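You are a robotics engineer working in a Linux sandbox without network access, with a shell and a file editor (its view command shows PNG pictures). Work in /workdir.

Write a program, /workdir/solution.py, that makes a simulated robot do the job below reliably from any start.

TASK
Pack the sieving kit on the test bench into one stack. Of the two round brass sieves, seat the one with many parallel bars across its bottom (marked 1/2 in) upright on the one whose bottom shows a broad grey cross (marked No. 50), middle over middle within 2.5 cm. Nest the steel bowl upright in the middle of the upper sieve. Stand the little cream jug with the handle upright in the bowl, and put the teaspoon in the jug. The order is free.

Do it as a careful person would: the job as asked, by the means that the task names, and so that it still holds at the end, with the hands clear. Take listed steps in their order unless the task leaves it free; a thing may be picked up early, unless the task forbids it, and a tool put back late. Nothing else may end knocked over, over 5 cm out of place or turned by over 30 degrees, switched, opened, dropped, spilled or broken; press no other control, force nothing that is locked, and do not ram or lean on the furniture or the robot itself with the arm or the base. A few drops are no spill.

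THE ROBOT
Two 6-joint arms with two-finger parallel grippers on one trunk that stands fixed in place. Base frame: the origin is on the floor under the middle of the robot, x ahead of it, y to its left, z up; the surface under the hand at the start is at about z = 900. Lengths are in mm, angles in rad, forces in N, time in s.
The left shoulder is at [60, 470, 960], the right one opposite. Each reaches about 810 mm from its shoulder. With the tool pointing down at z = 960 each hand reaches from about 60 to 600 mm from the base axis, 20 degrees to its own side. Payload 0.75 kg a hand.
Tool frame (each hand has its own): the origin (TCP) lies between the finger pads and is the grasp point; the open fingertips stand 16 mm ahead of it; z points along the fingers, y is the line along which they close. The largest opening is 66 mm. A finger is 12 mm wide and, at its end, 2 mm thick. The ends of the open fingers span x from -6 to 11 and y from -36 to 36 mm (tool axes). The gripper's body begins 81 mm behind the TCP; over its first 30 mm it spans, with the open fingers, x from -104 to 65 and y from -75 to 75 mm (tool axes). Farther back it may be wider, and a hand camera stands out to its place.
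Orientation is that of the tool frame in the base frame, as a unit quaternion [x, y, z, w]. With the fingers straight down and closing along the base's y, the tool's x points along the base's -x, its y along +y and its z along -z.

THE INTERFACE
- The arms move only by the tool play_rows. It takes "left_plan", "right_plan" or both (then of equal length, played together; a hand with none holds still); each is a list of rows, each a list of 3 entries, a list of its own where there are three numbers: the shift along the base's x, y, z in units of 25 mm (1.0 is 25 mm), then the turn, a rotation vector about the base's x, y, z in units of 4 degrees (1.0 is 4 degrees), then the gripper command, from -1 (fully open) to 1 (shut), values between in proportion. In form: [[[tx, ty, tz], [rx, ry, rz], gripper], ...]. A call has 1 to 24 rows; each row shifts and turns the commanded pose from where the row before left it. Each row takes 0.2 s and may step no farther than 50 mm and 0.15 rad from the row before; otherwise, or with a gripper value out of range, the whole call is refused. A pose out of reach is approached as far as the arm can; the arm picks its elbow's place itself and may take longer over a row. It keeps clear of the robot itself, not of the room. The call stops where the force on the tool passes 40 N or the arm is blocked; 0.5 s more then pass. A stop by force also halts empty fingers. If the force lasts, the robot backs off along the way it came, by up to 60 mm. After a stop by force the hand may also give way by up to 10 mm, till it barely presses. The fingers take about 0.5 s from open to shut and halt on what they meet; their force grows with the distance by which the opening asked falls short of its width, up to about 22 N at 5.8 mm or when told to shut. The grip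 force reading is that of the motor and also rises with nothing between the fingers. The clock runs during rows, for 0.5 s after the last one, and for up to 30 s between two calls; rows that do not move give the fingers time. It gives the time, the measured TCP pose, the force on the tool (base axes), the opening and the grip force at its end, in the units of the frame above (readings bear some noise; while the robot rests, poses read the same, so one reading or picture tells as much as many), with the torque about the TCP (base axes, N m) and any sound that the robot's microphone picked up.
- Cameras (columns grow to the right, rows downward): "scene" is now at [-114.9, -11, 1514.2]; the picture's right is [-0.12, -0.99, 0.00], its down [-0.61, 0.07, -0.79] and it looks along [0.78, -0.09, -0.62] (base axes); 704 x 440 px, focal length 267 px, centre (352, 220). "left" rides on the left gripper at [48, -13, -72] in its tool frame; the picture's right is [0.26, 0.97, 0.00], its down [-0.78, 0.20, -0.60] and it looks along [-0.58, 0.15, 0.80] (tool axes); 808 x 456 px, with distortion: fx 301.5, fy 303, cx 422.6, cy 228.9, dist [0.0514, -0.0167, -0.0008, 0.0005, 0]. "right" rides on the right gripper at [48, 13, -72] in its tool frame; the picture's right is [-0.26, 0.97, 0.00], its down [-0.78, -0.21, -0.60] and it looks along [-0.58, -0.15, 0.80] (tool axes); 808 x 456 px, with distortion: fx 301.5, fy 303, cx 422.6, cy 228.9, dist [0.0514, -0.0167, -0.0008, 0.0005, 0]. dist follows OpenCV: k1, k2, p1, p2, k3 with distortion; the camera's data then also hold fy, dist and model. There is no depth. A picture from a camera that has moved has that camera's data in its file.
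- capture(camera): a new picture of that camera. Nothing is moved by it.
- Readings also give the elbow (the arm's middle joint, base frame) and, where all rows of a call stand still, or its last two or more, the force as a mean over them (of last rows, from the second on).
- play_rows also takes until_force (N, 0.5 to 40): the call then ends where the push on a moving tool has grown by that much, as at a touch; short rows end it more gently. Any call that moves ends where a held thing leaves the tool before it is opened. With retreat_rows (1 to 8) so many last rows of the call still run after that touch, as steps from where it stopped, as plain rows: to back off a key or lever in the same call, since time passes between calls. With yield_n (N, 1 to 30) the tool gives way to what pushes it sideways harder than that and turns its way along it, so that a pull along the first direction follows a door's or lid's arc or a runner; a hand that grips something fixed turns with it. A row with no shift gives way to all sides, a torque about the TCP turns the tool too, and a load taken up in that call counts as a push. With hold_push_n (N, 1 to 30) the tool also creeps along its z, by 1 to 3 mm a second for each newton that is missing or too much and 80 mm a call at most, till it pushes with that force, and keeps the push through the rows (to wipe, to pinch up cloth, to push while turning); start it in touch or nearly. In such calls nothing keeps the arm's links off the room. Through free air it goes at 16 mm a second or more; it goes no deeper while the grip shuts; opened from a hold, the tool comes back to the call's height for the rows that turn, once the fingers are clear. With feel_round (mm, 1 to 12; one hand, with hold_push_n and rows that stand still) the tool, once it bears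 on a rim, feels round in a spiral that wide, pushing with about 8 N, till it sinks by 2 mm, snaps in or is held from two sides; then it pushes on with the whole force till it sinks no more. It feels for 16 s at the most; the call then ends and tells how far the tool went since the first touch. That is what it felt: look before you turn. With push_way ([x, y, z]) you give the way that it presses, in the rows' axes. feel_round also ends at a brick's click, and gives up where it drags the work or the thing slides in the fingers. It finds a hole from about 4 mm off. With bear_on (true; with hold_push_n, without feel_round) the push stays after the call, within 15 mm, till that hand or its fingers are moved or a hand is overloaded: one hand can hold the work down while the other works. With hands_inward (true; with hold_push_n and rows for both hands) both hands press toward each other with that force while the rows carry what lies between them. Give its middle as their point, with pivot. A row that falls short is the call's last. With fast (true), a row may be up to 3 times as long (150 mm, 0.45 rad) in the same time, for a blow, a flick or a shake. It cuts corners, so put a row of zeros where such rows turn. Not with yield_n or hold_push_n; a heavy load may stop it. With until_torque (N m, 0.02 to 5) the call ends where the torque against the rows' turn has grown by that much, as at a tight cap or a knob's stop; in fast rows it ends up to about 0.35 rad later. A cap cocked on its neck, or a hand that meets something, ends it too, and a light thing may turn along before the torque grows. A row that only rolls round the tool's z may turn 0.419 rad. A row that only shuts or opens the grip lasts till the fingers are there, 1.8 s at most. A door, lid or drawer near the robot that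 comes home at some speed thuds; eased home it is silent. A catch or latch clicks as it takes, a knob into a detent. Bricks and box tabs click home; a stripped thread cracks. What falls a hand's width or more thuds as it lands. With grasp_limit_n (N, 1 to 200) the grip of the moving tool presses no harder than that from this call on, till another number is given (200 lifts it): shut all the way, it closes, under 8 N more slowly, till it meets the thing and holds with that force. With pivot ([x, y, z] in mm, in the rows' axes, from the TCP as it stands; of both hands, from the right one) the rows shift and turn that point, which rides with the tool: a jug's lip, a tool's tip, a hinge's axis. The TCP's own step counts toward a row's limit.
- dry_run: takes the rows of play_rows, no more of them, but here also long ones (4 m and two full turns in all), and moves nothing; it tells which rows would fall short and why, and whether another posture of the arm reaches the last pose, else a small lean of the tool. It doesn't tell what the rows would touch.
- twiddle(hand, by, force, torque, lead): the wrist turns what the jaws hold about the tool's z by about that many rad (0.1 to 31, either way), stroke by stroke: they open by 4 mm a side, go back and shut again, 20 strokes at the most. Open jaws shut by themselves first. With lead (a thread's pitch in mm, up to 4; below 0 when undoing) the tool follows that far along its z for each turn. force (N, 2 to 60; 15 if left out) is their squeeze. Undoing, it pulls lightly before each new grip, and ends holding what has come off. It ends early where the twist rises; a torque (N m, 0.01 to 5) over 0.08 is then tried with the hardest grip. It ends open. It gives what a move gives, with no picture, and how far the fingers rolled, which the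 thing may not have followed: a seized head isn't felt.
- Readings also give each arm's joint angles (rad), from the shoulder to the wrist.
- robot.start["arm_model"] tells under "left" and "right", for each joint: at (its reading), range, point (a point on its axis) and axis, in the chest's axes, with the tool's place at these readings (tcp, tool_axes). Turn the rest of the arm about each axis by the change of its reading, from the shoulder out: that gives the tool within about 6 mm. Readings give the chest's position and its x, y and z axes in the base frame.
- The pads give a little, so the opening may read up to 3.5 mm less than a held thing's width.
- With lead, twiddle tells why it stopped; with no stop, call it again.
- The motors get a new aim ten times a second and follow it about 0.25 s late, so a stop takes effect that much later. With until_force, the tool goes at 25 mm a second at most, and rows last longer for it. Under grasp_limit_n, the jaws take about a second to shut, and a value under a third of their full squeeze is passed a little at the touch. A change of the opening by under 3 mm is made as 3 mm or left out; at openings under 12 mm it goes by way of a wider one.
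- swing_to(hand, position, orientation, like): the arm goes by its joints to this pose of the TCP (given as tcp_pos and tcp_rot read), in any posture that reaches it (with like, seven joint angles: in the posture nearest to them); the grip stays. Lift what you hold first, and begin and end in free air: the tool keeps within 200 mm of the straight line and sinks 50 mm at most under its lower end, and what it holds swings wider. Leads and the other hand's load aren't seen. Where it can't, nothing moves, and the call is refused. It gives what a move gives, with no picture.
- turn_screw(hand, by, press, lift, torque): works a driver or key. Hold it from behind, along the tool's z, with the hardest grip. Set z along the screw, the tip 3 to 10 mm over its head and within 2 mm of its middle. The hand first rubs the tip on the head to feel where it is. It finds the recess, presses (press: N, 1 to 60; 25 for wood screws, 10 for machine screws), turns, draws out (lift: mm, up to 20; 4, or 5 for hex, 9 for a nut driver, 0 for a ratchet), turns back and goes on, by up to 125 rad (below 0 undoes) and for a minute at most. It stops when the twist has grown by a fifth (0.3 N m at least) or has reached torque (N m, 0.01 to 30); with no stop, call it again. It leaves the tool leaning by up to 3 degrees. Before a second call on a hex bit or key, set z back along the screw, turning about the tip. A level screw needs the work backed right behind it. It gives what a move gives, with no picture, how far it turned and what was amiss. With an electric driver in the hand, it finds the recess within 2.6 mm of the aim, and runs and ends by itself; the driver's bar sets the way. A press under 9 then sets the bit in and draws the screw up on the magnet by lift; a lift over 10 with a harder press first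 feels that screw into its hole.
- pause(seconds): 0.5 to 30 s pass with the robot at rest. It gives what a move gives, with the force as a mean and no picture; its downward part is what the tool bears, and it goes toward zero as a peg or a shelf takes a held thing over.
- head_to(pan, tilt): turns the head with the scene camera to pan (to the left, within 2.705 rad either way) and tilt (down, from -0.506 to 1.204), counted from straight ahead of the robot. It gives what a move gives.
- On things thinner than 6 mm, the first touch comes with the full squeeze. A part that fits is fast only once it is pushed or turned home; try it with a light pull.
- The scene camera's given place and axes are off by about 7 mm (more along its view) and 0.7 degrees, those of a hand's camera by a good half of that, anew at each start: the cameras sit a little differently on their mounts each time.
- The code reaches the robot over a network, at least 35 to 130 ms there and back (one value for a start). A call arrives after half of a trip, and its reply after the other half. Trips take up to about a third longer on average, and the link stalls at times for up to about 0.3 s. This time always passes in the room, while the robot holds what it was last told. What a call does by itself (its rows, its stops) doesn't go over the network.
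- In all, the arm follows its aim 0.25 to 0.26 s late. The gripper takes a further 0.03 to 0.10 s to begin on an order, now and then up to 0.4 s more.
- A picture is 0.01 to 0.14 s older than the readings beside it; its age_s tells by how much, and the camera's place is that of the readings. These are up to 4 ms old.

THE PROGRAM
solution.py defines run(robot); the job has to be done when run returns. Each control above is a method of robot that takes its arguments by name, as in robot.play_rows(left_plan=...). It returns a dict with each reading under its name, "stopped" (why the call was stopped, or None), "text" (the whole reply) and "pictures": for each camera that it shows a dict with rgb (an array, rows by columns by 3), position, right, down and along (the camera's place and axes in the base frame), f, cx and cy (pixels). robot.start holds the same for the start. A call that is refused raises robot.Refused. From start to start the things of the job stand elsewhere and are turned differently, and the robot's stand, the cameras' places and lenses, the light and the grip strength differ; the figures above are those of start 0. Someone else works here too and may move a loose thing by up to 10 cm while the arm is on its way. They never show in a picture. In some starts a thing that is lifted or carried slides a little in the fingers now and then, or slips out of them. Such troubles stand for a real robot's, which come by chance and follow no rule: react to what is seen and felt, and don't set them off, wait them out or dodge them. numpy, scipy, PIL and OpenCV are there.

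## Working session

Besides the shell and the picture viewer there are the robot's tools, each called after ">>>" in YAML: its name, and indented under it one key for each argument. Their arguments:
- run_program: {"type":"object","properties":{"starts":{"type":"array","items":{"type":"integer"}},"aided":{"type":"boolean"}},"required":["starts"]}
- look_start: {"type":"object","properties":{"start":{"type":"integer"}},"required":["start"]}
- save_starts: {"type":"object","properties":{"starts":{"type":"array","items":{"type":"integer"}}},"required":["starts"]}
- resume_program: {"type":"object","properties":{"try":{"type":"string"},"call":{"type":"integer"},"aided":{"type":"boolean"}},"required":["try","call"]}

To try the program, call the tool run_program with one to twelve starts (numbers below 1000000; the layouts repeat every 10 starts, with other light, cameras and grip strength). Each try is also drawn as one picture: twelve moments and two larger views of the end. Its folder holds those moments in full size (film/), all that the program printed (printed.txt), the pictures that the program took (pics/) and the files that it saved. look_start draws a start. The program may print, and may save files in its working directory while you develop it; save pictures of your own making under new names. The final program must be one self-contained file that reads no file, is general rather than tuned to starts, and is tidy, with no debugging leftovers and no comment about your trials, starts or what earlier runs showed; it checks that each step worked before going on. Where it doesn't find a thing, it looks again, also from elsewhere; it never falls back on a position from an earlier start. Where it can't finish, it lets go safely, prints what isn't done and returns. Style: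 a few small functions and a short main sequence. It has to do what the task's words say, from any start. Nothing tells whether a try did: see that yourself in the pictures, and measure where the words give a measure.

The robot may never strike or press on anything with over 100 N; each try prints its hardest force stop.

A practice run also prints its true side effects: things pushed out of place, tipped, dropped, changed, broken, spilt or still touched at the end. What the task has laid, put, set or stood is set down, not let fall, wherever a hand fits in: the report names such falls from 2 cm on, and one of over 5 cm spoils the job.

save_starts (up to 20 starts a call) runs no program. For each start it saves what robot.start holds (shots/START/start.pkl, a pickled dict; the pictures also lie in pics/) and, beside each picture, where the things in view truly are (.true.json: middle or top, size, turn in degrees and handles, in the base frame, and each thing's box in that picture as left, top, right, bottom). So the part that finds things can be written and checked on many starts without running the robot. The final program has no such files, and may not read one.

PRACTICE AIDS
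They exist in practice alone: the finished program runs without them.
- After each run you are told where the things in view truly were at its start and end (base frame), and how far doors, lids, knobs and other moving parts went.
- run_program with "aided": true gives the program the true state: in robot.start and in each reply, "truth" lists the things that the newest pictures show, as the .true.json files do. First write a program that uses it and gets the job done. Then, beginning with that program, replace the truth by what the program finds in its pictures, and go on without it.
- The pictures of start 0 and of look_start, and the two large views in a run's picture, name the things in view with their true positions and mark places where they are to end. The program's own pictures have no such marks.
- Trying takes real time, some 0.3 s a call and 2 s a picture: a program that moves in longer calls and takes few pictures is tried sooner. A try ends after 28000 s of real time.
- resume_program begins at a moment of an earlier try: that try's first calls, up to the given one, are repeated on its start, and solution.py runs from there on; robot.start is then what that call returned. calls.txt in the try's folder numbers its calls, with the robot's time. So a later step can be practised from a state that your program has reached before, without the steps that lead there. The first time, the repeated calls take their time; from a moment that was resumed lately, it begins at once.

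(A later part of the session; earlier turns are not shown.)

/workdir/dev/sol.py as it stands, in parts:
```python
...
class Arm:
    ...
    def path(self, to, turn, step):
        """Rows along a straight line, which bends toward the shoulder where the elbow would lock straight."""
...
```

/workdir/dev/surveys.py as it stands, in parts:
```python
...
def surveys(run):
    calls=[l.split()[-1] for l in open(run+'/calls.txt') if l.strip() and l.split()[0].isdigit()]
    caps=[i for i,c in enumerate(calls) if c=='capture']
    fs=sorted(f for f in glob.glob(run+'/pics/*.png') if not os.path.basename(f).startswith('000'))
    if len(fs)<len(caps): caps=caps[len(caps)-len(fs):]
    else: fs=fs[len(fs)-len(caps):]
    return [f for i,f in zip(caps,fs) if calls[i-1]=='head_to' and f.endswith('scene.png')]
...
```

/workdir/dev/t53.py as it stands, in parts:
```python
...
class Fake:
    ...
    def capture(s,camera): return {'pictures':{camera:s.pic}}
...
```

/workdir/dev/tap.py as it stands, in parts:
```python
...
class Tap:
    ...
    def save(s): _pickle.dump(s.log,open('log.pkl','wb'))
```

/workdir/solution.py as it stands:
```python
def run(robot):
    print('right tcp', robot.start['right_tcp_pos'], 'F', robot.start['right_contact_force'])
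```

>>> resume_program:
  try: "099_start273"
  call: 23

```text
start 273: the program ran to its end; ended at 33 s after 0 calls; force stops 0; side effects: none; picture: runs/102_start273/film.png
truly, at the start (base frame, mm): test sieve middle [451.0, 265.0, 926.0], turned -89.0 degrees; test sieve middle [401.0, 28.0, 926.0], turned 98.0 degrees; weighing bowl middle [445.0, -297.0, 930.0], turned 0.0 degrees; creamer jug middle [412.0, -200.0, 937.0], turned 0.0 degrees; teaspoon middle [427.0, -114.0, 907.0], turned -2.0 degrees; pan of damp stone middle [410.0, 490.0, 952.0], turned -87.0 degrees; pan of damp stone middle [410.0, 490.0, 917.0], turned -90.0 degrees; tin of asphalt binder middle [410.0, 660.0, 927.0], turned 0.0 degrees; sample cup middle [560.0, 490.0, 955.0], turned 0.0 degrees; asphalt core middle [410.0, 770.0, 931.0], turned 0.0 degrees; gauge plunger middle [655.0, -50.0, 1093.0], slid to -0.0 (shut 0.0, open 75.0); bench balance tare key middle [549.0, -405.0, 938.0], slid to -0.0 (shut 0.0, open 3.0); sample oven door middle [495.0, 823.0, 1137.0], turned to 0.0 degrees (shut 0.0, open 110.0); hot plate dial middle [584.0, 235.0, 939.0], turned to 0.0 degrees (shut 0.0, open 140.0)
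truly, at the end (base frame, mm): test sieve middle [451.0, 265.0, 926.0], turned -89.0 degrees; test sieve middle [447.0, 32.0, 926.0], turned 99.0 degrees; weighing bowl middle [445.0, -297.0, 930.0], turned 0.0 degrees; creamer jug middle [412.0, -200.0, 937.0], turned 0.0 degrees; teaspoon middle [427.0, -114.0, 907.0], turned -2.0 degrees; bags drawer middle [490.0, -150.0, 696.0], slid to 0.0 (shut 0.0, open 368.0); core height gauge middle [680.0, -50.0, 1040.0], turned -90.0 degrees; gauge plunger middle [655.0, -50.0, 1093.0], slid to -0.0 (shut 0.0, open 75.0); bench balance middle [660.0, -340.0, 929.0], turned -90.0 degrees; hot plate dial middle [584.0, 235.0, 939.0], turned to 0.0 degrees (shut 0.0, open 140.0)
truly, parts that move: gauge plunger slides from 0 (shut) to 75 (open) mm: -0 at the start, -0 to -0 on the way, -0 at the end; bench balance tare key slides from 0 (shut) to 3 (open) mm: -0 at the start, -0 to -0 on the way, -0 at the end; sample oven door turns from 0 (shut) to 110 (open) degrees: 0 at the start, 0 to 0 on the way, 0 at the end; hot plate dial turns from 0 (shut) to 140 (open) degrees: 0 at the start, 0 to 0 on the way, 0 at the end; bags drawer slides from 0 (shut) to 368 (open) mm: 0 at the start, 0 to 0 on the way, 0 at the end
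right tcp [396.5, -114.1, 923.9] F [2.2, 3.1, 5.7]
```

>>> resume_program:
  try: "099_start273"
  call: 18

```text
start 273: the program ran to its end; ended at 28 s after 0 calls; force stops 0; side effects: none; picture: runs/103_start273/film.png
truly, at the start (base frame, mm): test sieve middle [451.0, 265.0, 926.0], turned -89.0 degrees; test sieve middle [401.0, 28.0, 926.0], turned 98.0 degrees; weighing bowl middle [445.0, -297.0, 930.0], turned 0.0 degrees; creamer jug middle [412.0, -200.0, 937.0], turned 0.0 degrees; teaspoon middle [427.0, -114.0, 907.0], turned -2.0 degrees; pan of damp stone middle [410.0, 490.0, 952.0], turned -87.0 degrees; pan of damp stone middle [410.0, 490.0, 917.0], turned -90.0 degrees; tin of asphalt binder middle [410.0, 660.0, 927.0], turned 0.0 degrees; sample cup middle [560.0, 490.0, 955.0], turned 0.0 degrees; asphalt core middle [410.0, 770.0, 931.0], turned 0.0 degrees; gauge plunger middle [655.0, -50.0, 1093.0], slid to -0.0 (shut 0.0, open 75.0); bench balance tare key middle [549.0, -405.0, 938.0], slid to -0.0 (shut 0.0, open 3.0); sample oven door middle [495.0, 823.0, 1137.0], turned to 0.0 degrees (shut 0.0, open 110.0); hot plate dial middle [584.0, 235.0, 939.0], turned to 0.0 degrees (shut 0.0, open 140.0)
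truly, at the end (base frame, mm): test sieve middle [451.0, 265.0, 926.0], turned -89.0 degrees; test sieve middle [415.0, 29.0, 926.0], turned 98.0 degrees; weighing bowl middle [445.0, -297.0, 930.0], turned 0.0 degrees; creamer jug middle [412.0, -200.0, 937.0], turned 0.0 degrees; teaspoon middle [427.0, -114.0, 907.0], turned -2.0 degrees; gauge plunger middle [655.0, -50.0, 1093.0], slid to -0.0 (shut 0.0, open 75.0); core height gauge middle [680.0, -50.0, 1040.0], turned -90.0 degrees; bags drawer middle [490.0, -150.0, 696.0], slid to 0.0 (shut 0.0, open 368.0); bench balance tare key middle [549.0, -405.0, 938.0], slid to -0.0 (shut 0.0, open 3.0); bench balance middle [660.0, -340.0, 929.0], turned -90.0 degrees; hot plate dial middle [584.0, 235.0, 939.0], turned to 0.0 degrees (shut 0.0, open 140.0)
truly, parts that move: gauge plunger slides from 0 (shut) to 75 (open) mm: -0 at the start, -0 to -0 on the way, -0 at the end; bench balance tare key slides from 0 (shut) to 3 (open) mm: -0 at the start, -0 to -0 on the way, -0 at the end; sample oven door turns from 0 (shut) to 110 (open) degrees: 0 at the start, 0 to 0 on the way, 0 at the end; hot plate dial turns from 0 (shut) to 140 (open) degrees: 0 at the start, 0 to 0 on the way, 0 at the end; bags drawer slides from 0 (shut) to 368 (open) mm: 0 at the start, 0 to 0 on the way, 0 at the end
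right tcp [398.2, -121.1, 996.4] F [10.7, 12.9, 0.7]
```

```bash
cd /workdir; cp dev/sol_v13.py solution.py; cmp solution.py runs/099_start273/solution.py && echo same; python3 - <<'E'
from PIL import Image, ImageDraw
import glob,os,re
rows=['098_start263','098_start268','099_start269','099_start271']
import json
ims=[]
for r in rows:
    # survey pictures: scene pictures that follow a head_to
    calls=[l.split() for l in open(f'runs/{r}/calls.txt')]
    fs=sorted(glob.glob(f'runs/{r}/pics/*_scene.png'))
    # picture numbers run ahead of call numbers, so choose by the json's head direction instead
    print(r,[c[1] for c in calls if c[-1]=='head_to'])
E
```

```text
same
098_start263 ['7.0', '58.6', '128.7', '175.8', '224.2', '270.8']
098_start268 ['4.0', '75.0', '105.3', '152.2', '200.5', '229.2', '268.9', '317.2', '319.4', '341.8']
099_start269 ['4.3', '80.1', '129.4', '182.1', '212.6', '251.9', '302.1', '305.4', '328.3']
099_start271 ['4.7', '82.6', '107.6', '159.1', '212.6', '243.2', '294.5', '298.4']
```

```bash
cd /workdir; cat dev/surveys.py | head -30; cat /tmp/mv.py | head -30; cat runs/099_start269/pics/004_scene.json | head -c 600
```

```text
import glob,os
def surveys(run):
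    calls=[l.split()[-1] for l in open(run+'/calls.txt') if l.strip() and l.split()[0].isdigit()]
    caps=[i for i,c in enumerate(calls) if c=='capture']
    fs=sorted(f for f in glob.glob(run+'/pics/*.png') if not os.path.basename(f).startswith('000'))
    if len(fs)<len(caps): caps=caps[len(caps)-len(fs):]
    else: fs=fs[len(fs)-len(caps):]
    return [f for i,f in zip(caps,fs) if calls[i-1]=='head_to' and f.endswith('scene.png')]
if __name__=='__main__':
    n=0
    for r in sorted(glob.glob('/workdir/runs/*')):
        try: s=surveys(r)
        except Exception as e: print(r,e); continue
        n+=len(s); print(os.path.basename(r),len(s),end='; ')
    print(n)
import sys, cv2, numpy as np
C=int(sys.argv[1]); fs=sys.argv[2:]; W=1300//C; H=int(W*.565)
T=[]
for f in fs:
    r,n=f.split(':'); import glob
    d=glob.glob('/workdir/runs/'+r.replace('_','_start'))[0]
    t=cv2.resize(cv2.imread('%s/v%s.jpg'%(d,n)),(W,H),interpolation=cv2.INTER_AREA); cv2.putText(t,f,(60,16),0,.5,(0,255,255)); T.append(t)
while len(T)%C: T.append(0*T[0])
cv2.imwrite('/tmp/m.png',np.vstack([np.hstack(T[k:k+C]) for k in range(0,len(T),C)]))
{"position": [-120.9, -8.5, 1502.2], "right": [-0.0989, -0.9951, 0.0], "down": [-0.7122, 0.0708, -0.6984], "along": [0.6949, -0.069, -0.7157], "f": 363.6, "cx": 352.0, "cy": 220.0, "age_s": 0.05}
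```

```bash
cd /workdir; cat > dev/sheet.py <<'E'
import sys; sys.path.insert(0,'/workdir/dev')
from surveys import surveys
from PIL import Image, ImageDraw
import os
rows=sys.argv[1:]
S=[surveys('/workdir/runs/'+r)[1:] for r in rows]
n=max(map(len,S)); W,H=200,120
im=Image.new('RGB',(W*n,H*len(rows)))
for i,(r,s) in enumerate(zip(rows,S)):
    for k,f in enumerate(s):
        p=Image.open(f).convert('RGB').crop((190,140,540,350)).resize((W,H),Image.LANCZOS)
        ImageDraw.Draw(p).text((2,2),r[-3:]+':'+os.path.basename(f)[:3],fill=(255,255,0)); im.paste(p,(W*k,H*i))
im.save('/tmp/m.png')
E
python3 dev/sheet.py 098_start263 098_start264 098_start268 099_start269 099_start271
```

```text
(no output)
```

View /tmp/m.png

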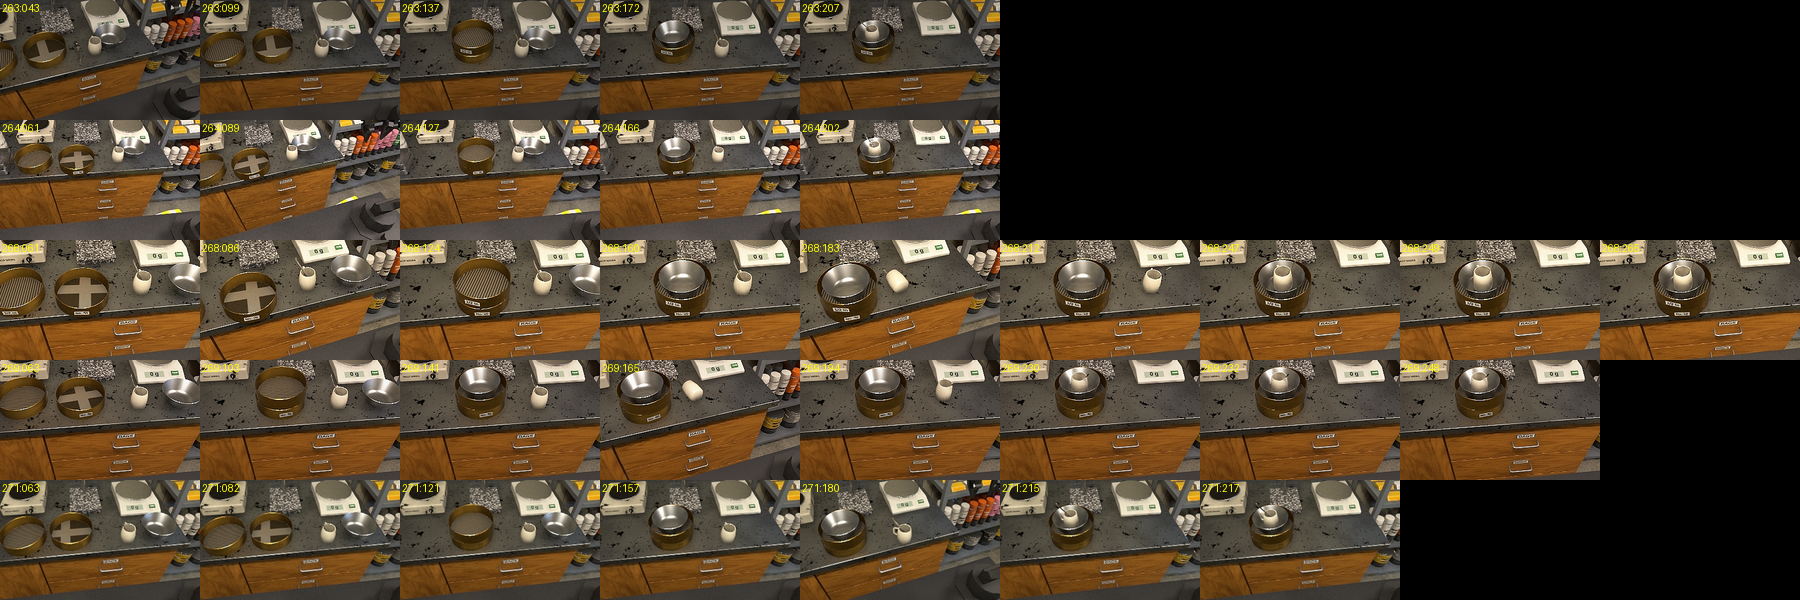

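>>> run_program:
  starts: [275,276,277,278,279,280]

```text
start 275: the program ran to its end; ended at 357 s after 270 calls; force stops 0; side effects: none; picture: runs/104_start275/film.png
truly, at the start (base frame, mm): test sieve middle [427.0, 200.0, 926.0], turned -90.0 degrees; test sieve middle [423.0, -19.0, 926.0], turned -89.0 degrees; weighing bowl middle [388.0, -403.0, 930.0], turned 41.0 degrees; creamer jug middle [412.0, -250.0, 937.0], turned 0.0 degrees; teaspoon middle [445.0, -174.0, 907.0], turned 171.0 degrees; pan of damp stone middle [410.0, 440.0, 952.0], turned -87.0 degrees; pan of damp stone middle [410.0, 440.0, 917.0], turned -90.0 degrees; tin of asphalt binder middle [410.0, 610.0, 927.0], turned 0.0 degrees; sample cup middle [560.0, 440.0, 955.0], turned 0.0 degrees; sample oven power switch middle [506.0, 665.0, 957.0], turned to -12.0 degrees (shut -12.0, open 12.0); asphalt core middle [410.0, 720.0, 931.0], turned 0.0 degrees; sample oven door middle [495.0, 773.0, 1137.0], turned to 0.0 degrees (shut 0.0, open 110.0); gauge plunger middle [655.0, -100.0, 1093.0], slid to -0.0 (shut 0.0, open 75.0); bench balance tare key middle [549.0, -455.0, 938.0], slid to -0.0 (shut 0.0, open 3.0)
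truly, at the end (base frame, mm): test sieve middle [425.0, -20.0, 978.0], turned -120.0 degrees; test sieve middle [423.0, -19.0, 926.0], turned -89.0 degrees; weighing bowl middle [407.0, -14.0, 986.0], turned 103.0 degrees; creamer jug middle [412.0, -9.0, 997.0], turned 17.0 degrees; teaspoon middle [401.0, 3.0, 1022.0], turned -99.0 degrees; pan of damp stone middle [410.0, 440.0, 952.0], turned -87.0 degrees; pan of damp stone middle [410.0, 440.0, 917.0], turned -90.0 degrees; tin of asphalt binder middle [410.0, 610.0, 927.0], turned 0.0 degrees; asphalt core middle [410.0, 720.0, 931.0], turned 0.0 degrees; sample cup middle [560.0, 440.0, 955.0], turned 0.0 degrees; sample oven power switch middle [506.0, 665.0, 957.0], turned to -12.0 degrees (shut -12.0, open 12.0); bench balance tare key middle [549.0, -455.0, 938.0], slid to -0.0 (shut 0.0, open 3.0); sample oven door middle [495.0, 773.0, 1137.0], turned to 0.0 degrees (shut 0.0, open 110.0)
truly, parts that move: sample oven power switch turns from -12 (shut) to 12 (open) degrees: -12 at the start, -12 to -12 on the way, -12 at the end; sample oven door turns from 0 (shut) to 110 (open) degrees: 0 at the start, 0 to 0 on the way, 0 at the end; gauge plunger slides from 0 (shut) to 75 (open) mm: -0 at the start, -0 to -0 on the way, -0 at the end; bench balance tare key slides from 0 (shut) to 3 (open) mm: -0 at the start, -0 to -0 on the way, -0 at the end; hot plate dial turns from 0 (shut) to 140 (open) degrees: 0 at the start, 0 to 0 on the way, 0 at the end; bags drawer slides from 0 (shut) to 368 (open) mm: 0 at the start, 0 to 0 on the way, 0 at the end; discs drawer slides from 0 (shut) to 368 (open) mm: 0 at the start, 0 to 0 on the way, 0 at the end
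Lifting again: the jug does not sit in the middle
Lifting again: the jug does not sit in the middle
Lifting again: the jug does not sit in the middle
Lifting again: the jug does not sit in the middle
Looking again: the bowl would not take the thing
Looking again: stopped in row 6 (right hand): the held thing left the tool; the commanded pose is now the measured one

start 276: the program ran to its end; ended at 229 s after 171 calls; force stops 0; side effects: none; picture: runs/104_start276/film.png
truly, at the start (base frame, mm): test sieve middle [430.0, 210.0, 926.0], turned 0.0 degrees; test sieve middle [421.0, -28.0, 926.0], turned 178.0 degrees; weighing bowl middle [399.0, -454.0, 930.0], turned 146.0 degrees; creamer jug middle [412.0, -250.0, 937.0], turned 0.0 degrees; teaspoon middle [438.0, -176.0, 907.0], turned 1.0 degrees; pan of damp stone middle [410.0, 440.0, 952.0], turned -87.0 degrees; pan of damp stone middle [410.0, 440.0, 917.0], turned -90.0 degrees; tin of asphalt binder middle [410.0, 610.0, 927.0], turned 0.0 degrees; sample cup middle [560.0, 440.0, 955.0], turned 0.0 degrees; sample oven power switch middle [506.0, 665.0, 957.0], turned to -12.0 degrees (shut -12.0, open 12.0); asphalt core middle [410.0, 720.0, 931.0], turned 0.0 degrees; sample oven door middle [495.0, 773.0, 1137.0], turned to 0.0 degrees (shut 0.0, open 110.0); bench balance tare key middle [549.0, -455.0, 938.0], slid to -0.0 (shut 0.0, open 3.0); gauge plunger middle [655.0, -100.0, 1093.0], slid to -0.0 (shut 0.0, open 75.0); bench balance middle [660.0, -390.0, 929.0], turned -90.0 degrees
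truly, at the end (base frame, mm): test sieve middle [419.0, -31.0, 978.0], turned -35.0 degrees; test sieve middle [421.0, -28.0, 926.0], turned 178.0 degrees; weighing bowl middle [417.0, -28.0, 986.0], turned -168.0 degrees; creamer jug middle [424.0, -20.0, 997.0], turned 21.0 degrees; teaspoon middle [421.0, -3.0, 1029.0], turned -101.0 degrees; pan of damp stone middle [410.0, 440.0, 952.0], turned -87.0 degrees; pan of damp stone middle [410.0, 440.0, 917.0], turned -90.0 degrees; tin of asphalt binder middle [410.0, 610.0, 927.0], turned 0.0 degrees; bench balance tare key middle [549.0, -455.0, 938.0], slid to -0.0 (shut 0.0, open 3.0); asphalt core middle [410.0, 720.0, 931.0], turned 0.0 degrees; sample cup middle [560.0, 440.0, 955.0], turned 0.0 degrees; sample oven power switch middle [506.0, 665.0, 957.0], turned to -12.0 degrees (shut -12.0, open 12.0); sample oven door middle [495.0, 773.0, 1137.0], turned to 0.0 degrees (shut 0.0, open 110.0)
truly, parts that move: sample oven power switch turns from -12 (shut) to 12 (open) degrees: -12 at the start, -12 to -12 on the way, -12 at the end; sample oven door turns from 0 (shut) to 110 (open) degrees: 0 at the start, 0 to 0 on the way, 0 at the end; bench balance tare key slides from 0 (shut) to 3 (open) mm: -0 at the start, -0 to -0 on the way, -0 at the end; gauge plunger slides from 0 (shut) to 75 (open) mm: -0 at the start, -0 to -0 on the way, -0 at the end; hot plate dial turns from 0 (shut) to 140 (open) degrees: 0 at the start, 0 to 0 on the way, 0 at the end; bags drawer slides from 0 (shut) to 368 (open) mm: 0 at the start, 0 to 0 on the way, 0 at the end; discs drawer slides from 0 (shut) to 368 (open) mm: 0 at the start, 0 to 0 on the way, 0 at the end
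Lifting again: the bowl does not sit in the middle

start 277: the program ran to its end; ended at 227 s after 160 calls; force stops 0; side effects: none; picture: runs/104_start277/film.png
truly, at the start (base frame, mm): test sieve middle [455.0, 266.0, 926.0], turned 178.0 degrees; test sieve middle [484.0, 40.0, 926.0], turned 89.0 degrees; weighing bowl middle [452.0, -395.0, 930.0], turned 92.0 degrees; creamer jug middle [465.0, -216.0, 937.0], turned 4.0 degrees; teaspoon middle [460.0, -115.0, 907.0], turned 0.0 degrees; pan of damp stone middle [460.0, 490.0, 952.0], turned -87.0 degrees; pan of damp stone middle [460.0, 490.0, 917.0], turned -90.0 degrees; tin of asphalt binder middle [460.0, 660.0, 927.0], turned 0.0 degrees; sample cup middle [610.0, 490.0, 955.0], turned 0.0 degrees; asphalt core middle [460.0, 770.0, 931.0], turned 0.0 degrees; bench balance tare key middle [599.0, -405.0, 938.0], slid to -0.0 (shut 0.0, open 3.0); sample oven door middle [545.0, 823.0, 1137.0], turned to 0.0 degrees (shut 0.0, open 110.0)
truly, at the end (base frame, mm): test sieve middle [482.0, 36.0, 978.0], turned 145.0 degrees; test sieve middle [484.0, 40.0, 926.0], turned 89.0 degrees; weighing bowl middle [485.0, 37.0, 986.0], turned 110.0 degrees; creamer jug middle [489.0, 39.0, 997.0], turned 22.0 degrees; teaspoon middle [486.0, 48.0, 1022.0], turned -107.0 degrees; pan of damp stone middle [460.0, 490.0, 952.0], turned -87.0 degrees; pan of damp stone middle [460.0, 490.0, 917.0], turned -90.0 degrees; tin of asphalt binder middle [460.0, 660.0, 927.0], turned 0.0 degrees; sample cup middle [610.0, 490.0, 955.0], turned 0.0 degrees; bench balance tare key middle [599.0, -405.0, 938.0], slid to -0.0 (shut 0.0, open 3.0); asphalt core middle [460.0,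 770.0, 931.0], turned 0.0 degrees; sample oven power switch middle [556.0, 715.0, 957.0], turned to -12.0 degrees (shut -12.0, open 12.0)
truly, parts that move: bench balance tare key slides from 0 (shut) to 3 (open) mm: -0 at the start, -0 to -0 on the way, -0 at the end; sample oven door turns from 0 (shut) to 110 (open) degrees: 0 at the start, 0 to 0 on the way, 0 at the end; sample oven power switch turns from -12 (shut) to 12 (open) degrees: -12 at the start, -12 to -12 on the way, -12 at the end; hot plate dial turns from 0 (shut) to 140 (open) degrees: 0 at the start, 0 to 0 on the way, 0 at the end; gauge plunger slides from 0 (shut) to 75 (open) mm: -0 at the start, -0 to -0 on the way, -0 at the end; bags drawer slides from 0 (shut) to 368 (open) mm: 0 at the start, 0 to 0 on the way, 0 at the end

start 278: the program ran to its end; ended at 259 s after 182 calls; force stops 0; side effects: none; picture: runs/104_start278/film.png
truly, at the start (base frame, mm): test sieve middle [422.0, 214.0, 926.0], turned -94.0 degrees; test sieve middle [395.0, -25.0, 926.0], turned -95.0 degrees; weighing bowl middle [389.0, -426.0, 930.0], turned -84.0 degrees; creamer jug middle [412.0, -250.0, 937.0], turned 0.0 degrees; teaspoon middle [410.0, -165.0, 907.0], turned 0.0 degrees; pan of damp stone middle [410.0, 440.0, 952.0], turned -87.0 degrees; pan of damp stone middle [410.0, 440.0, 917.0], turned -90.0 degrees; tin of asphalt binder middle [410.0, 610.0, 927.0], turned 0.0 degrees; sample cup middle [560.0, 440.0, 955.0], turned 0.0 degrees; sample oven power switch middle [506.0, 665.0, 957.0], turned to -12.0 degrees (shut -12.0, open 12.0); asphalt core middle [410.0, 720.0, 931.0], turned 0.0 degrees; sample oven door middle [495.0, 773.0, 1137.0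], turned to 0.0 degrees (shut 0.0, open 110.0); gauge plunger middle [655.0, -100.0, 1093.0], slid to -0.0 (shut 0.0, open 75.0); bench balance tare key middle [549.0, -455.0, 938.0], slid to -0.0 (shut 0.0, open 3.0)
truly, at the end (base frame, mm): test sieve middle [396.0, -25.0, 978.0], turned -110.0 degrees; test sieve middle [395.0, -25.0, 926.0], turned -95.0 degrees; weighing bowl middle [392.0, -26.0, 986.0], turned -41.0 degrees; creamer jug middle [404.0, -20.0, 997.0], turned 20.0 degrees; teaspoon middle [400.0, -11.0, 1022.0], turned -116.0 degrees; pan of damp stone middle [410.0, 440.0, 952.0], turned -87.0 degrees; pan of damp stone middle [410.0, 440.0, 917.0], turned -90.0 degrees; tin of asphalt binder middle [410.0, 610.0, 927.0], turned 0.0 degrees; bench balance tare key middle [549.0, -455.0, 938.0], slid to -0.0 (shut 0.0, open 3.0); asphalt core middle [410.0, 720.0, 931.0], turned 0.0 degrees; sample cup middle [560.0, 440.0, 955.0], turned 0.0 degrees; sample oven power switch middle [506.0, 665.0, 957.0], turned to -12.0 degrees (shut -12.0, open 12.0); sample oven door middle [495.0, 773.0, 1137.0], turned to 0.0 degrees (shut 0.0, open 110.0)
truly, parts that move: sample oven power switch turns from -12 (shut) to 12 (open) degrees: -12 at the start, -12 to -12 on the way, -12 at the end; sample oven door turns from 0 (shut) to 110 (open) degrees: 0 at the start, 0 to 0 on the way, 0 at the end; gauge plunger slides from 0 (shut) to 75 (open) mm: -0 at the start, -0 to -0 on the way, -0 at the end; bench balance tare key slides from 0 (shut) to 3 (open) mm: -0 at the start, -0 to -0 on the way, -0 at the end; hot plate dial turns from 0 (shut) to 140 (open) degrees: 0 at the start, 0 to 0 on the way, 0 at the end; bags drawer slides from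 0 (shut) to 368 (open) mm: 0 at the start, 0 to 0 on the way, 0 at the end
Looking again: the fingers missed the bowl

start 279: the program ran to its end; ended at 248 s after 181 calls; force stops 0; side effects: none; picture: runs/104_start279/film.png
truly, at the start (base frame, mm): test sieve middle [515.0, 219.0, 926.0], turned -3.0 degrees; test sieve middle [492.0, -19.0, 926.0], turned -82.0 degrees; weighing bowl middle [458.0, -425.0, 930.0], turned 93.0 degrees; creamer jug middle [462.0, -250.0, 937.0], turned 0.0 degrees; teaspoon middle [460.0, -165.0, 907.0], turned 0.0 degrees; pan of damp stone middle [460.0, 440.0, 952.0], turned -87.0 degrees; pan of damp stone middle [460.0, 440.0, 917.0], turned -90.0 degrees; tin of asphalt binder middle [460.0, 610.0, 927.0], turned 0.0 degrees; asphalt core middle [460.0, 720.0, 931.0], turned 0.0 degrees; sample cup middle [610.0, 440.0, 955.0], turned 0.0 degrees; sample oven power switch middle [556.0, 665.0, 957.0], turned to -12.0 degrees (shut -12.0, open 12.0); sample oven door middle [545.0, 773.0, 1137.0], turned to 0.0 degrees (shut 0.0, open 110.0); gauge plunger middle [705.0, -100.0, 1093.0], slid to -0.0 (shut 0.0, open 75.0)
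truly, at the end (base frame, mm): test sieve middle [487.0, -22.0, 978.0], turned -36.0 degrees; test sieve middle [492.0, -19.0, 926.0], turned -82.0 degrees; weighing bowl middle [491.0, -19.0, 986.0], turned 112.0 degrees; creamer jug middle [497.0, -12.0, 997.0], turned 24.0 degrees; teaspoon middle [496.0, -1.0, 1025.0], turned -115.0 degrees; pan of damp stone middle [460.0, 440.0, 952.0], turned -87.0 degrees; pan of damp stone middle [460.0, 440.0, 917.0], turned -90.0 degrees; tin of asphalt binder middle [460.0, 610.0, 927.0], turned 0.0 degrees; asphalt core middle [460.0, 720.0, 931.0], turned 0.0 degrees; sample oven power switch middle [556.0, 665.0, 957.0], turned to -12.0 degrees (shut -12.0, open 12.0); bench balance tare key middle [599.0, -455.0, 938.0], slid to -0.0 (shut 0.0, open 3.0); sample cup middle [610.0, 440.0, 955.0], turned 0.0 degrees; sample oven door middle [545.0, 773.0, 1137.0], turned to 0.0 degrees (shut 0.0, open 110.0)
truly, parts that move: sample oven power switch turns from -12 (shut) to 12 (open) degrees: -12 at the start, -12 to -12 on the way, -12 at the end; sample oven door turns from 0 (shut) to 110 (open) degrees: 0 at the start, 0 to 0 on the way, 0 at the end; gauge plunger slides from 0 (shut) to 75 (open) mm: -0 at the start, -0 to -0 on the way, -0 at the end; bench balance tare key slides from 0 (shut) to 3 (open) mm: -0 at the start, -0 to -0 on the way, -0 at the end; hot plate dial turns from 0 (shut) to 140 (open) degrees: 0 at the start, 0 to 0 on the way, 0 at the end; bags drawer slides from 0 (shut) to 368 (open) mm: 0 at the start, 0 to 0 on the way, 0 at the end
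Looking again: the fingers missed the bowl

start 280: the program ran to its end; ended at 220 s after 159 calls; force stops 0; side effects: none; picture: runs/104_start280/film.png
truly, at the start (base frame, mm): test sieve middle [447.0, 255.0, 926.0], turned 179.0 degrees; test sieve middle [450.0, 13.0, 926.0], turned 0.0 degrees; weighing bowl middle [445.0, -297.0, 930.0], turned 0.0 degrees; creamer jug middle [412.0, -200.0, 937.0], turned 0.0 degrees; teaspoon middle [410.0, -115.0, 907.0], turned 0.0 degrees; pan of damp stone middle [410.0, 490.0, 952.0], turned -87.0 degrees; pan of damp stone middle [410.0, 490.0, 917.0], turned -90.0 degrees; tin of asphalt binder middle [410.0, 660.0, 927.0], turned 0.0 degrees; sample cup middle [560.0, 490.0, 955.0], turned 0.0 degrees; gauge plunger middle [655.0, -50.0, 1093.0], slid to -0.0 (shut 0.0, open 75.0); asphalt core middle [410.0, 770.0, 931.0], turned 0.0 degrees; bench balance tare key middle [549.0, -405.0, 938.0], slid to -0.0 (shut 0.0, open 3.0); sample oven door middle [495.0, 823.0, 1137.0], turned to 0.0 degrees (shut 0.0, open 110.0); hot plate dial middle [584.0, 235.0, 939.0], turned to 0.0 degrees (shut 0.0, open 140.0)
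truly, at the end (base frame, mm): test sieve middle [448.0, 15.0, 978.0], turned 142.0 degrees; test sieve middle [450.0, 13.0, 926.0], turned 0.0 degrees; weighing bowl middle [444.0, 22.0, 986.0], turned 9.0 degrees; creamer jug middle [452.0, 27.0, 997.0], turned 20.0 degrees; teaspoon middle [446.0, 36.0, 1022.0], turned -109.0 degrees; pan of damp stone middle [410.0, 490.0, 952.0], turned -87.0 degrees; pan of damp stone middle [410.0, 490.0, 917.0], turned -90.0 degrees; tin of asphalt binder middle [410.0, 660.0, 927.0], turned 0.0 degrees; sample cup middle [560.0, 490.0, 955.0], turned 0.0 degrees; bench balance tare key middle [549.0, -405.0, 938.0], slid to -0.0 (shut 0.0, open 3.0); sample oven door middle [495.0, 823.0, 1137.0], turned to 0.0 degrees (shut 0.0, open 110.0)
truly, parts that move: gauge plunger slides from 0 (shut) to 75 (open) mm: -0 at the start, -0 to -0 on the way, -0 at the end; bench balance tare key slides from 0 (shut) to 3 (open) mm: -0 at the start, -0 to -0 on the way, -0 at the end; sample oven door turns from 0 (shut) to 110 (open) degrees: 0 at the start, 0 to 0 on the way, 0 at the end; hot plate dial turns from 0 (shut) to 140 (open) degrees: 0 at the start, 0 to 0 on the way, 0 at the end; bags drawer slides from 0 (shut) to 368 (open) mm: 0 at the start, 0 to 0 on the way, 0 at the end; sample oven power switch turns from -12 (shut) to 12 (open) degrees: -12 at the start, -12 to -12 on the way, -12 at the end
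```

```bash
cd /workdir; ls runs/104_start275/pics | grep png | awk -F_ '$1>130' | tr '\n' ' '; python3 - <<'E'
from PIL import Image, ImageDraw
import glob,os
fs=[f for f in sorted(glob.glob('/workdir/runs/104_start275/pics/*.png')) if int(os.path.basename(f)[:3])>150 and 'right' not in f]
fs=fs[:30]
W,H=260,190
im=Image.new('RGB',(W*6,H*((len(fs)+5)//6)))
for k,f in enumerate(fs):
    p=Image.open(f).convert('RGB')
    p=p.crop((260,140,450,280)) if 'scene' in f else p.crop((250,20,600,276))
    p=p.resize((W,H),Image.LANCZOS); ImageDraw.Draw(p).text((2,2),os.path.basename(f)[:5],fill=(255,255,0)); im.paste(p,(W*(k%6),H*(k//6)))
im.save('/tmp/m.png')
E
```

```text
136_scene.png 138_scene.png 139_left.png 142_scene.png 143_right.png 145_right.png 156_scene.png 157_left.png 160_scene.png 161_left.png 164_scene.png 165_left.png 169_scene.png 170_left.png 172_scene.png 173_left.png 176_scene.png 177_left.png 180_scene.png 181_left.png 185_scene.png 186_left.png 188_scene.png 189_left.png 192_scene.png 193_left.png 196_scene.png 197_left.png 201_scene.png 202_left.png 204_scene.png 205_left.png 208_scene.png 209_left.png 212_scene.png 213_left.png 230_scene.png 232_scene.png 233_left.png 236_scene.png 237_right.png 239_right.png 253_scene.png 255_scene.png 256_left.png 259_scene.png 260_right.png 262_right.png 272_scene.png 273_left.png 276_scene.png 277_left.png 280_scene.png 281_left.png 288_scene.png 290_scene.png 
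```

View /tmp/m.png

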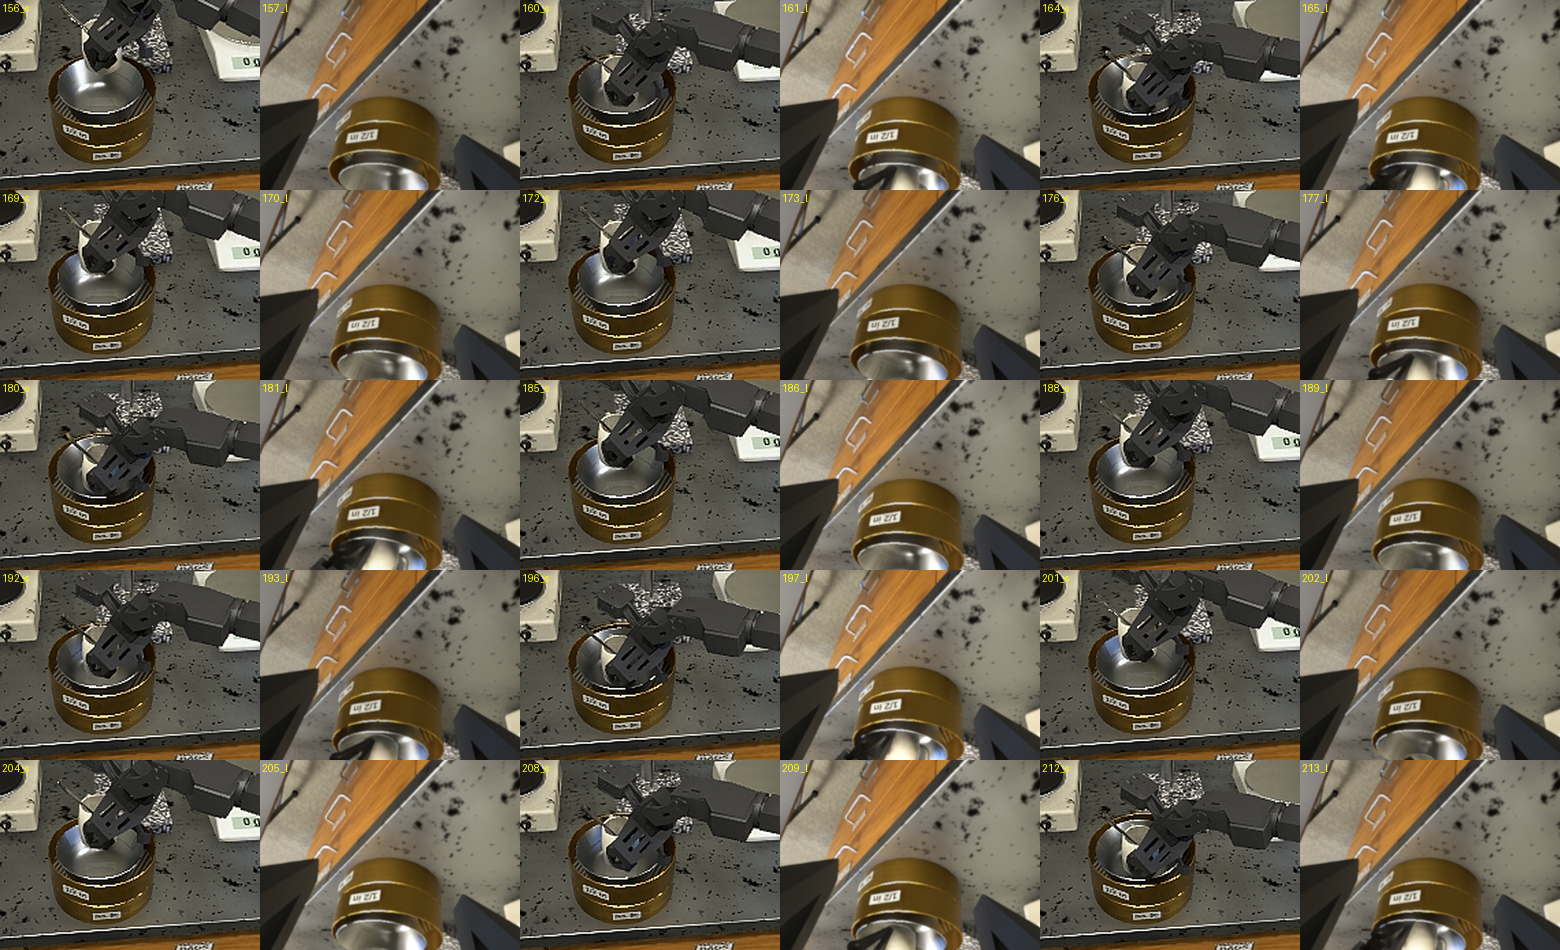

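```bash
cd /workdir; python3 - <<'E'
import glob,os
run='runs/104_start275'
calls=[l.split() for l in open(run+'/calls.txt') if l.strip()]
caps=[c for c in calls if c[-1]=='capture']
fs=sorted(f for f in glob.glob(run+'/pics/*.png') if not os.path.basename(f).startswith('000'))
print(len(caps),len(fs))
print([(os.path.basename(f)[:5],c[0]) for f,c in zip(fs,caps) if 135<int(os.path.basename(f)[:3])<182])
E
cat > solution.py <<'E'
import numpy as np
from scipy.spatial.transform import Rotation as Rot
def run(robot):
    s=robot.start
    print('right tcp', s['right_tcp_pos'], 'z axis', Rot.from_quat(s['right_tcp_rot']).apply([0,0,1]).round(2), 'y', Rot.from_quat(s['right_tcp_rot']).apply([0,1,0]).round(2), 'F', s['right_contact_force'], 'gap', s['right_finger_gap'])
    r=robot.capture(camera='scene')
    print([(t['name'],t['centre'],t['tilt']) for t in r['truth'] if any(k in t['name'] for k in ('jug','bowl','sieve','spoon'))])
E
```

```text
97 97
[('136_s', '120'), ('138_s', '122'), ('139_l', '123'), ('142_s', '126'), ('143_r', '127'), ('145_r', '129'), ('156_s', '139'), ('157_l', '140'), ('160_s', '143'), ('161_l', '144'), ('164_s', '147'), ('165_l', '148'), ('169_s', '152'), ('170_l', '153'), ('172_s', '155'), ('173_l', '156'), ('176_s', '159'), ('177_l', '160'), ('180_s', '163'), ('181_l', '164')]
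```

>>> resume_program:
  try: "104_start275"
  call: 146
  aided: true

```text
start 275: the program ran to its end; ended at 197 s after 1 calls; force stops 0; side effects: creamer jug is still touched; weigh bowl is still touched; picture: runs/105_start275/film.png
truly, at the start (base frame, mm): test sieve middle [427.0, 200.0, 926.0], turned -90.0 degrees; test sieve middle [423.0, -19.0, 926.0], turned -89.0 degrees; weighing bowl middle [388.0, -403.0, 930.0], turned 41.0 degrees; creamer jug middle [412.0, -250.0, 937.0], turned 0.0 degrees; teaspoon middle [445.0, -174.0, 907.0], turned 171.0 degrees; pan of damp stone middle [410.0, 440.0, 952.0], turned -87.0 degrees; pan of damp stone middle [410.0, 440.0, 917.0], turned -90.0 degrees; tin of asphalt binder middle [410.0, 610.0, 927.0], turned 0.0 degrees; sample cup middle [560.0, 440.0, 955.0], turned 0.0 degrees; sample oven power switch middle [506.0, 665.0, 957.0], turned to -12.0 degrees (shut -12.0, open 12.0); asphalt core middle [410.0, 720.0, 931.0], turned 0.0 degrees; sample oven door middle [495.0, 773.0, 1137.0], turned to 0.0 degrees (shut 0.0, open 110.0); gauge plunger middle [655.0, -100.0, 1093.0], slid to -0.0 (shut 0.0, open 75.0); bench balance tare key middle [549.0, -455.0, 938.0], slid to -0.0 (shut 0.0, open 3.0)
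truly, at the end (base frame, mm): test sieve middle [424.0, -20.0, 978.0], turned -120.0 degrees; test sieve middle [423.0, -19.0, 926.0], turned -89.0 degrees; weighing bowl middle [420.0, -17.0, 988.0], turned 96.0 degrees; creamer jug middle [426.0, -13.0, 1009.0], turned 15.0 degrees; teaspoon middle [416.0, -2.0, 1034.0], turned -99.0 degrees; gauge plunger middle [655.0, -100.0, 1093.0], slid to -0.0 (shut 0.0, open 75.0); hot plate dial middle [584.0, 185.0, 939.0], turned to 0.0 degrees (shut 0.0, open 140.0); core height gauge middle [680.0, -100.0, 1040.0], turned -90.0 degrees; pan of damp stone middle [410.0, 440.0, 952.0], turned -87.0 degrees; pan of damp stone middle [410.0, 440.0, 917.0], turned -90.0 degrees; bags drawer middle [490.0, -200.0, 696.0], slid to 0.0 (shut 0.0, open 368.0); hot plate middle [710.0, 230.0, 942.0], turned -90.0 degrees; sample cup middle [560.0, 440.0, 955.0], turned 0.0 degrees
truly, parts that move: sample oven power switch turns from -12 (shut) to 12 (open) degrees: -12 at the start, -12 to -12 on the way, -12 at the end; sample oven door turns from 0 (shut) to 110 (open) degrees: 0 at the start, 0 to 0 on the way, 0 at the end; gauge plunger slides from 0 (shut) to 75 (open) mm: -0 at the start, -0 to -0 on the way, -0 at the end; bench balance tare key slides from 0 (shut) to 3 (open) mm: -0 at the start, -0 to -0 on the way, -0 at the end; hot plate dial turns from 0 (shut) to 140 (open) degrees: 0 at the start, 0 to 0 on the way, 0 at the end; bags drawer slides from 0 (shut) to 368 (open) mm: 0 at the start, 0 to 0 on the way, 0 at the end; discs drawer slides from 0 (shut) to 368 (open) mm: 0 at the start, 0 to 0 on the way, 0 at the end
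right tcp [408.9, -20.6, 996.4] z axis [ 0.36  0.45 -0.82] y [-0.76  0.65  0.02] F [9.2, 12.3, 10.0] gap 58.9
[('test sieve', [424.0, -20.0, 978.0], 0), ('test sieve', [423.0, -19.0, 926.0], 0), ('weighing bowl', [420.0, -17.0, 988.0], 3), ('creamer jug', [426.0, -13.0, 1009.0], 2), ('teaspoon', [416.0, -2.0, 1034.0], 60)]
```

>>> resume_program:
  try: "104_start275"
  call: 138
  aided: true

```text
start 275: the program ran to its end; ended at 188 s after 1 calls; force stops 0; side effects: creamer jug is still touched; picture: runs/106_start275/film.png
truly, at the start (base frame, mm): test sieve middle [427.0, 200.0, 926.0], turned -90.0 degrees; test sieve middle [423.0, -19.0, 926.0], turned -89.0 degrees; weighing bowl middle [388.0, -403.0, 930.0], turned 41.0 degrees; creamer jug middle [412.0, -250.0, 937.0], turned 0.0 degrees; teaspoon middle [445.0, -174.0, 907.0], turned 171.0 degrees; pan of damp stone middle [410.0, 440.0, 952.0], turned -87.0 degrees; pan of damp stone middle [410.0, 440.0, 917.0], turned -90.0 degrees; tin of asphalt binder middle [410.0, 610.0, 927.0], turned 0.0 degrees; sample cup middle [560.0, 440.0, 955.0], turned 0.0 degrees; sample oven power switch middle [506.0, 665.0, 957.0], turned to -12.0 degrees (shut -12.0, open 12.0); asphalt core middle [410.0, 720.0, 931.0], turned 0.0 degrees; sample oven door middle [495.0, 773.0, 1137.0], turned to 0.0 degrees (shut 0.0, open 110.0); gauge plunger middle [655.0, -100.0, 1093.0], slid to -0.0 (shut 0.0, open 75.0); bench balance tare key middle [549.0, -455.0, 938.0], slid to -0.0 (shut 0.0, open 3.0)
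truly, at the end (base frame, mm): test sieve middle [424.0, -20.0, 978.0], turned -120.0 degrees; test sieve middle [423.0, -19.0, 926.0], turned -89.0 degrees; weighing bowl middle [421.0, -17.0, 986.0], turned 96.0 degrees; creamer jug middle [430.0, -19.0, 1098.0], turned 15.0 degrees; teaspoon middle [421.0, -5.0, 1122.0], turned -103.0 degrees; gauge plunger middle [655.0, -100.0, 1093.0], slid to -0.0 (shut 0.0, open 75.0); core height gauge middle [680.0, -100.0, 1040.0], turned -90.0 degrees; hot plate dial middle [584.0, 185.0, 939.0], turned to 0.0 degrees (shut 0.0, open 140.0); pan of damp stone middle [410.0, 440.0, 952.0], turned -87.0 degrees; pan of damp stone middle [410.0, 440.0, 917.0], turned -90.0 degrees; sample cup middle [560.0, 440.0, 955.0], turned 0.0 degrees; hot plate middle [710.0, 230.0, 942.0], turned -90.0 degrees; bags drawer middle [490.0, -200.0, 696.0], slid to 0.0 (shut 0.0, open 368.0)
truly, parts that move: sample oven power switch turns from -12 (shut) to 12 (open) degrees: -12 at the start, -12 to -12 on the way, -12 at the end; sample oven door turns from 0 (shut) to 110 (open) degrees: 0 at the start, 0 to 0 on the way, 0 at the end; gauge plunger slides from 0 (shut) to 75 (open) mm: -0 at the start, -0 to -0 on the way, -0 at the end; bench balance tare key slides from 0 (shut) to 3 (open) mm: -0 at the start, -0 to -0 on the way, -0 at the end; hot plate dial turns from 0 (shut) to 140 (open) degrees: 0 at the start, 0 to 0 on the way, 0 at the end; bags drawer slides from 0 (shut) to 368 (open) mm: 0 at the start, 0 to 0 on the way, 0 at the end; discs drawer slides from 0 (shut) to 368 (open) mm: 0 at the start, 0 to 0 on the way, 0 at the end
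right tcp [410.8, -26.6, 1086.9] z axis [ 0.3   0.37 -0.88] y [-0.76  0.65  0.01] F [-15.0, -20.1, -13.9] gap 58.9
[('test sieve', [424.0, -20.0, 978.0], 0), ('test sieve', [423.0, -19.0, 926.0], 0), ('weighing bowl', [421.0, -17.0, 986.0], 0), ('creamer jug', [430.0, -19.0, 1098.0], 5), ('teaspoon', [421.0, -5.0, 1122.0], 53)]
```

```bash
cd /workdir; cp dev/sol_v13.py solution.py; cmp solution.py runs/104_start275/solution.py && echo same
```

```text
same
```

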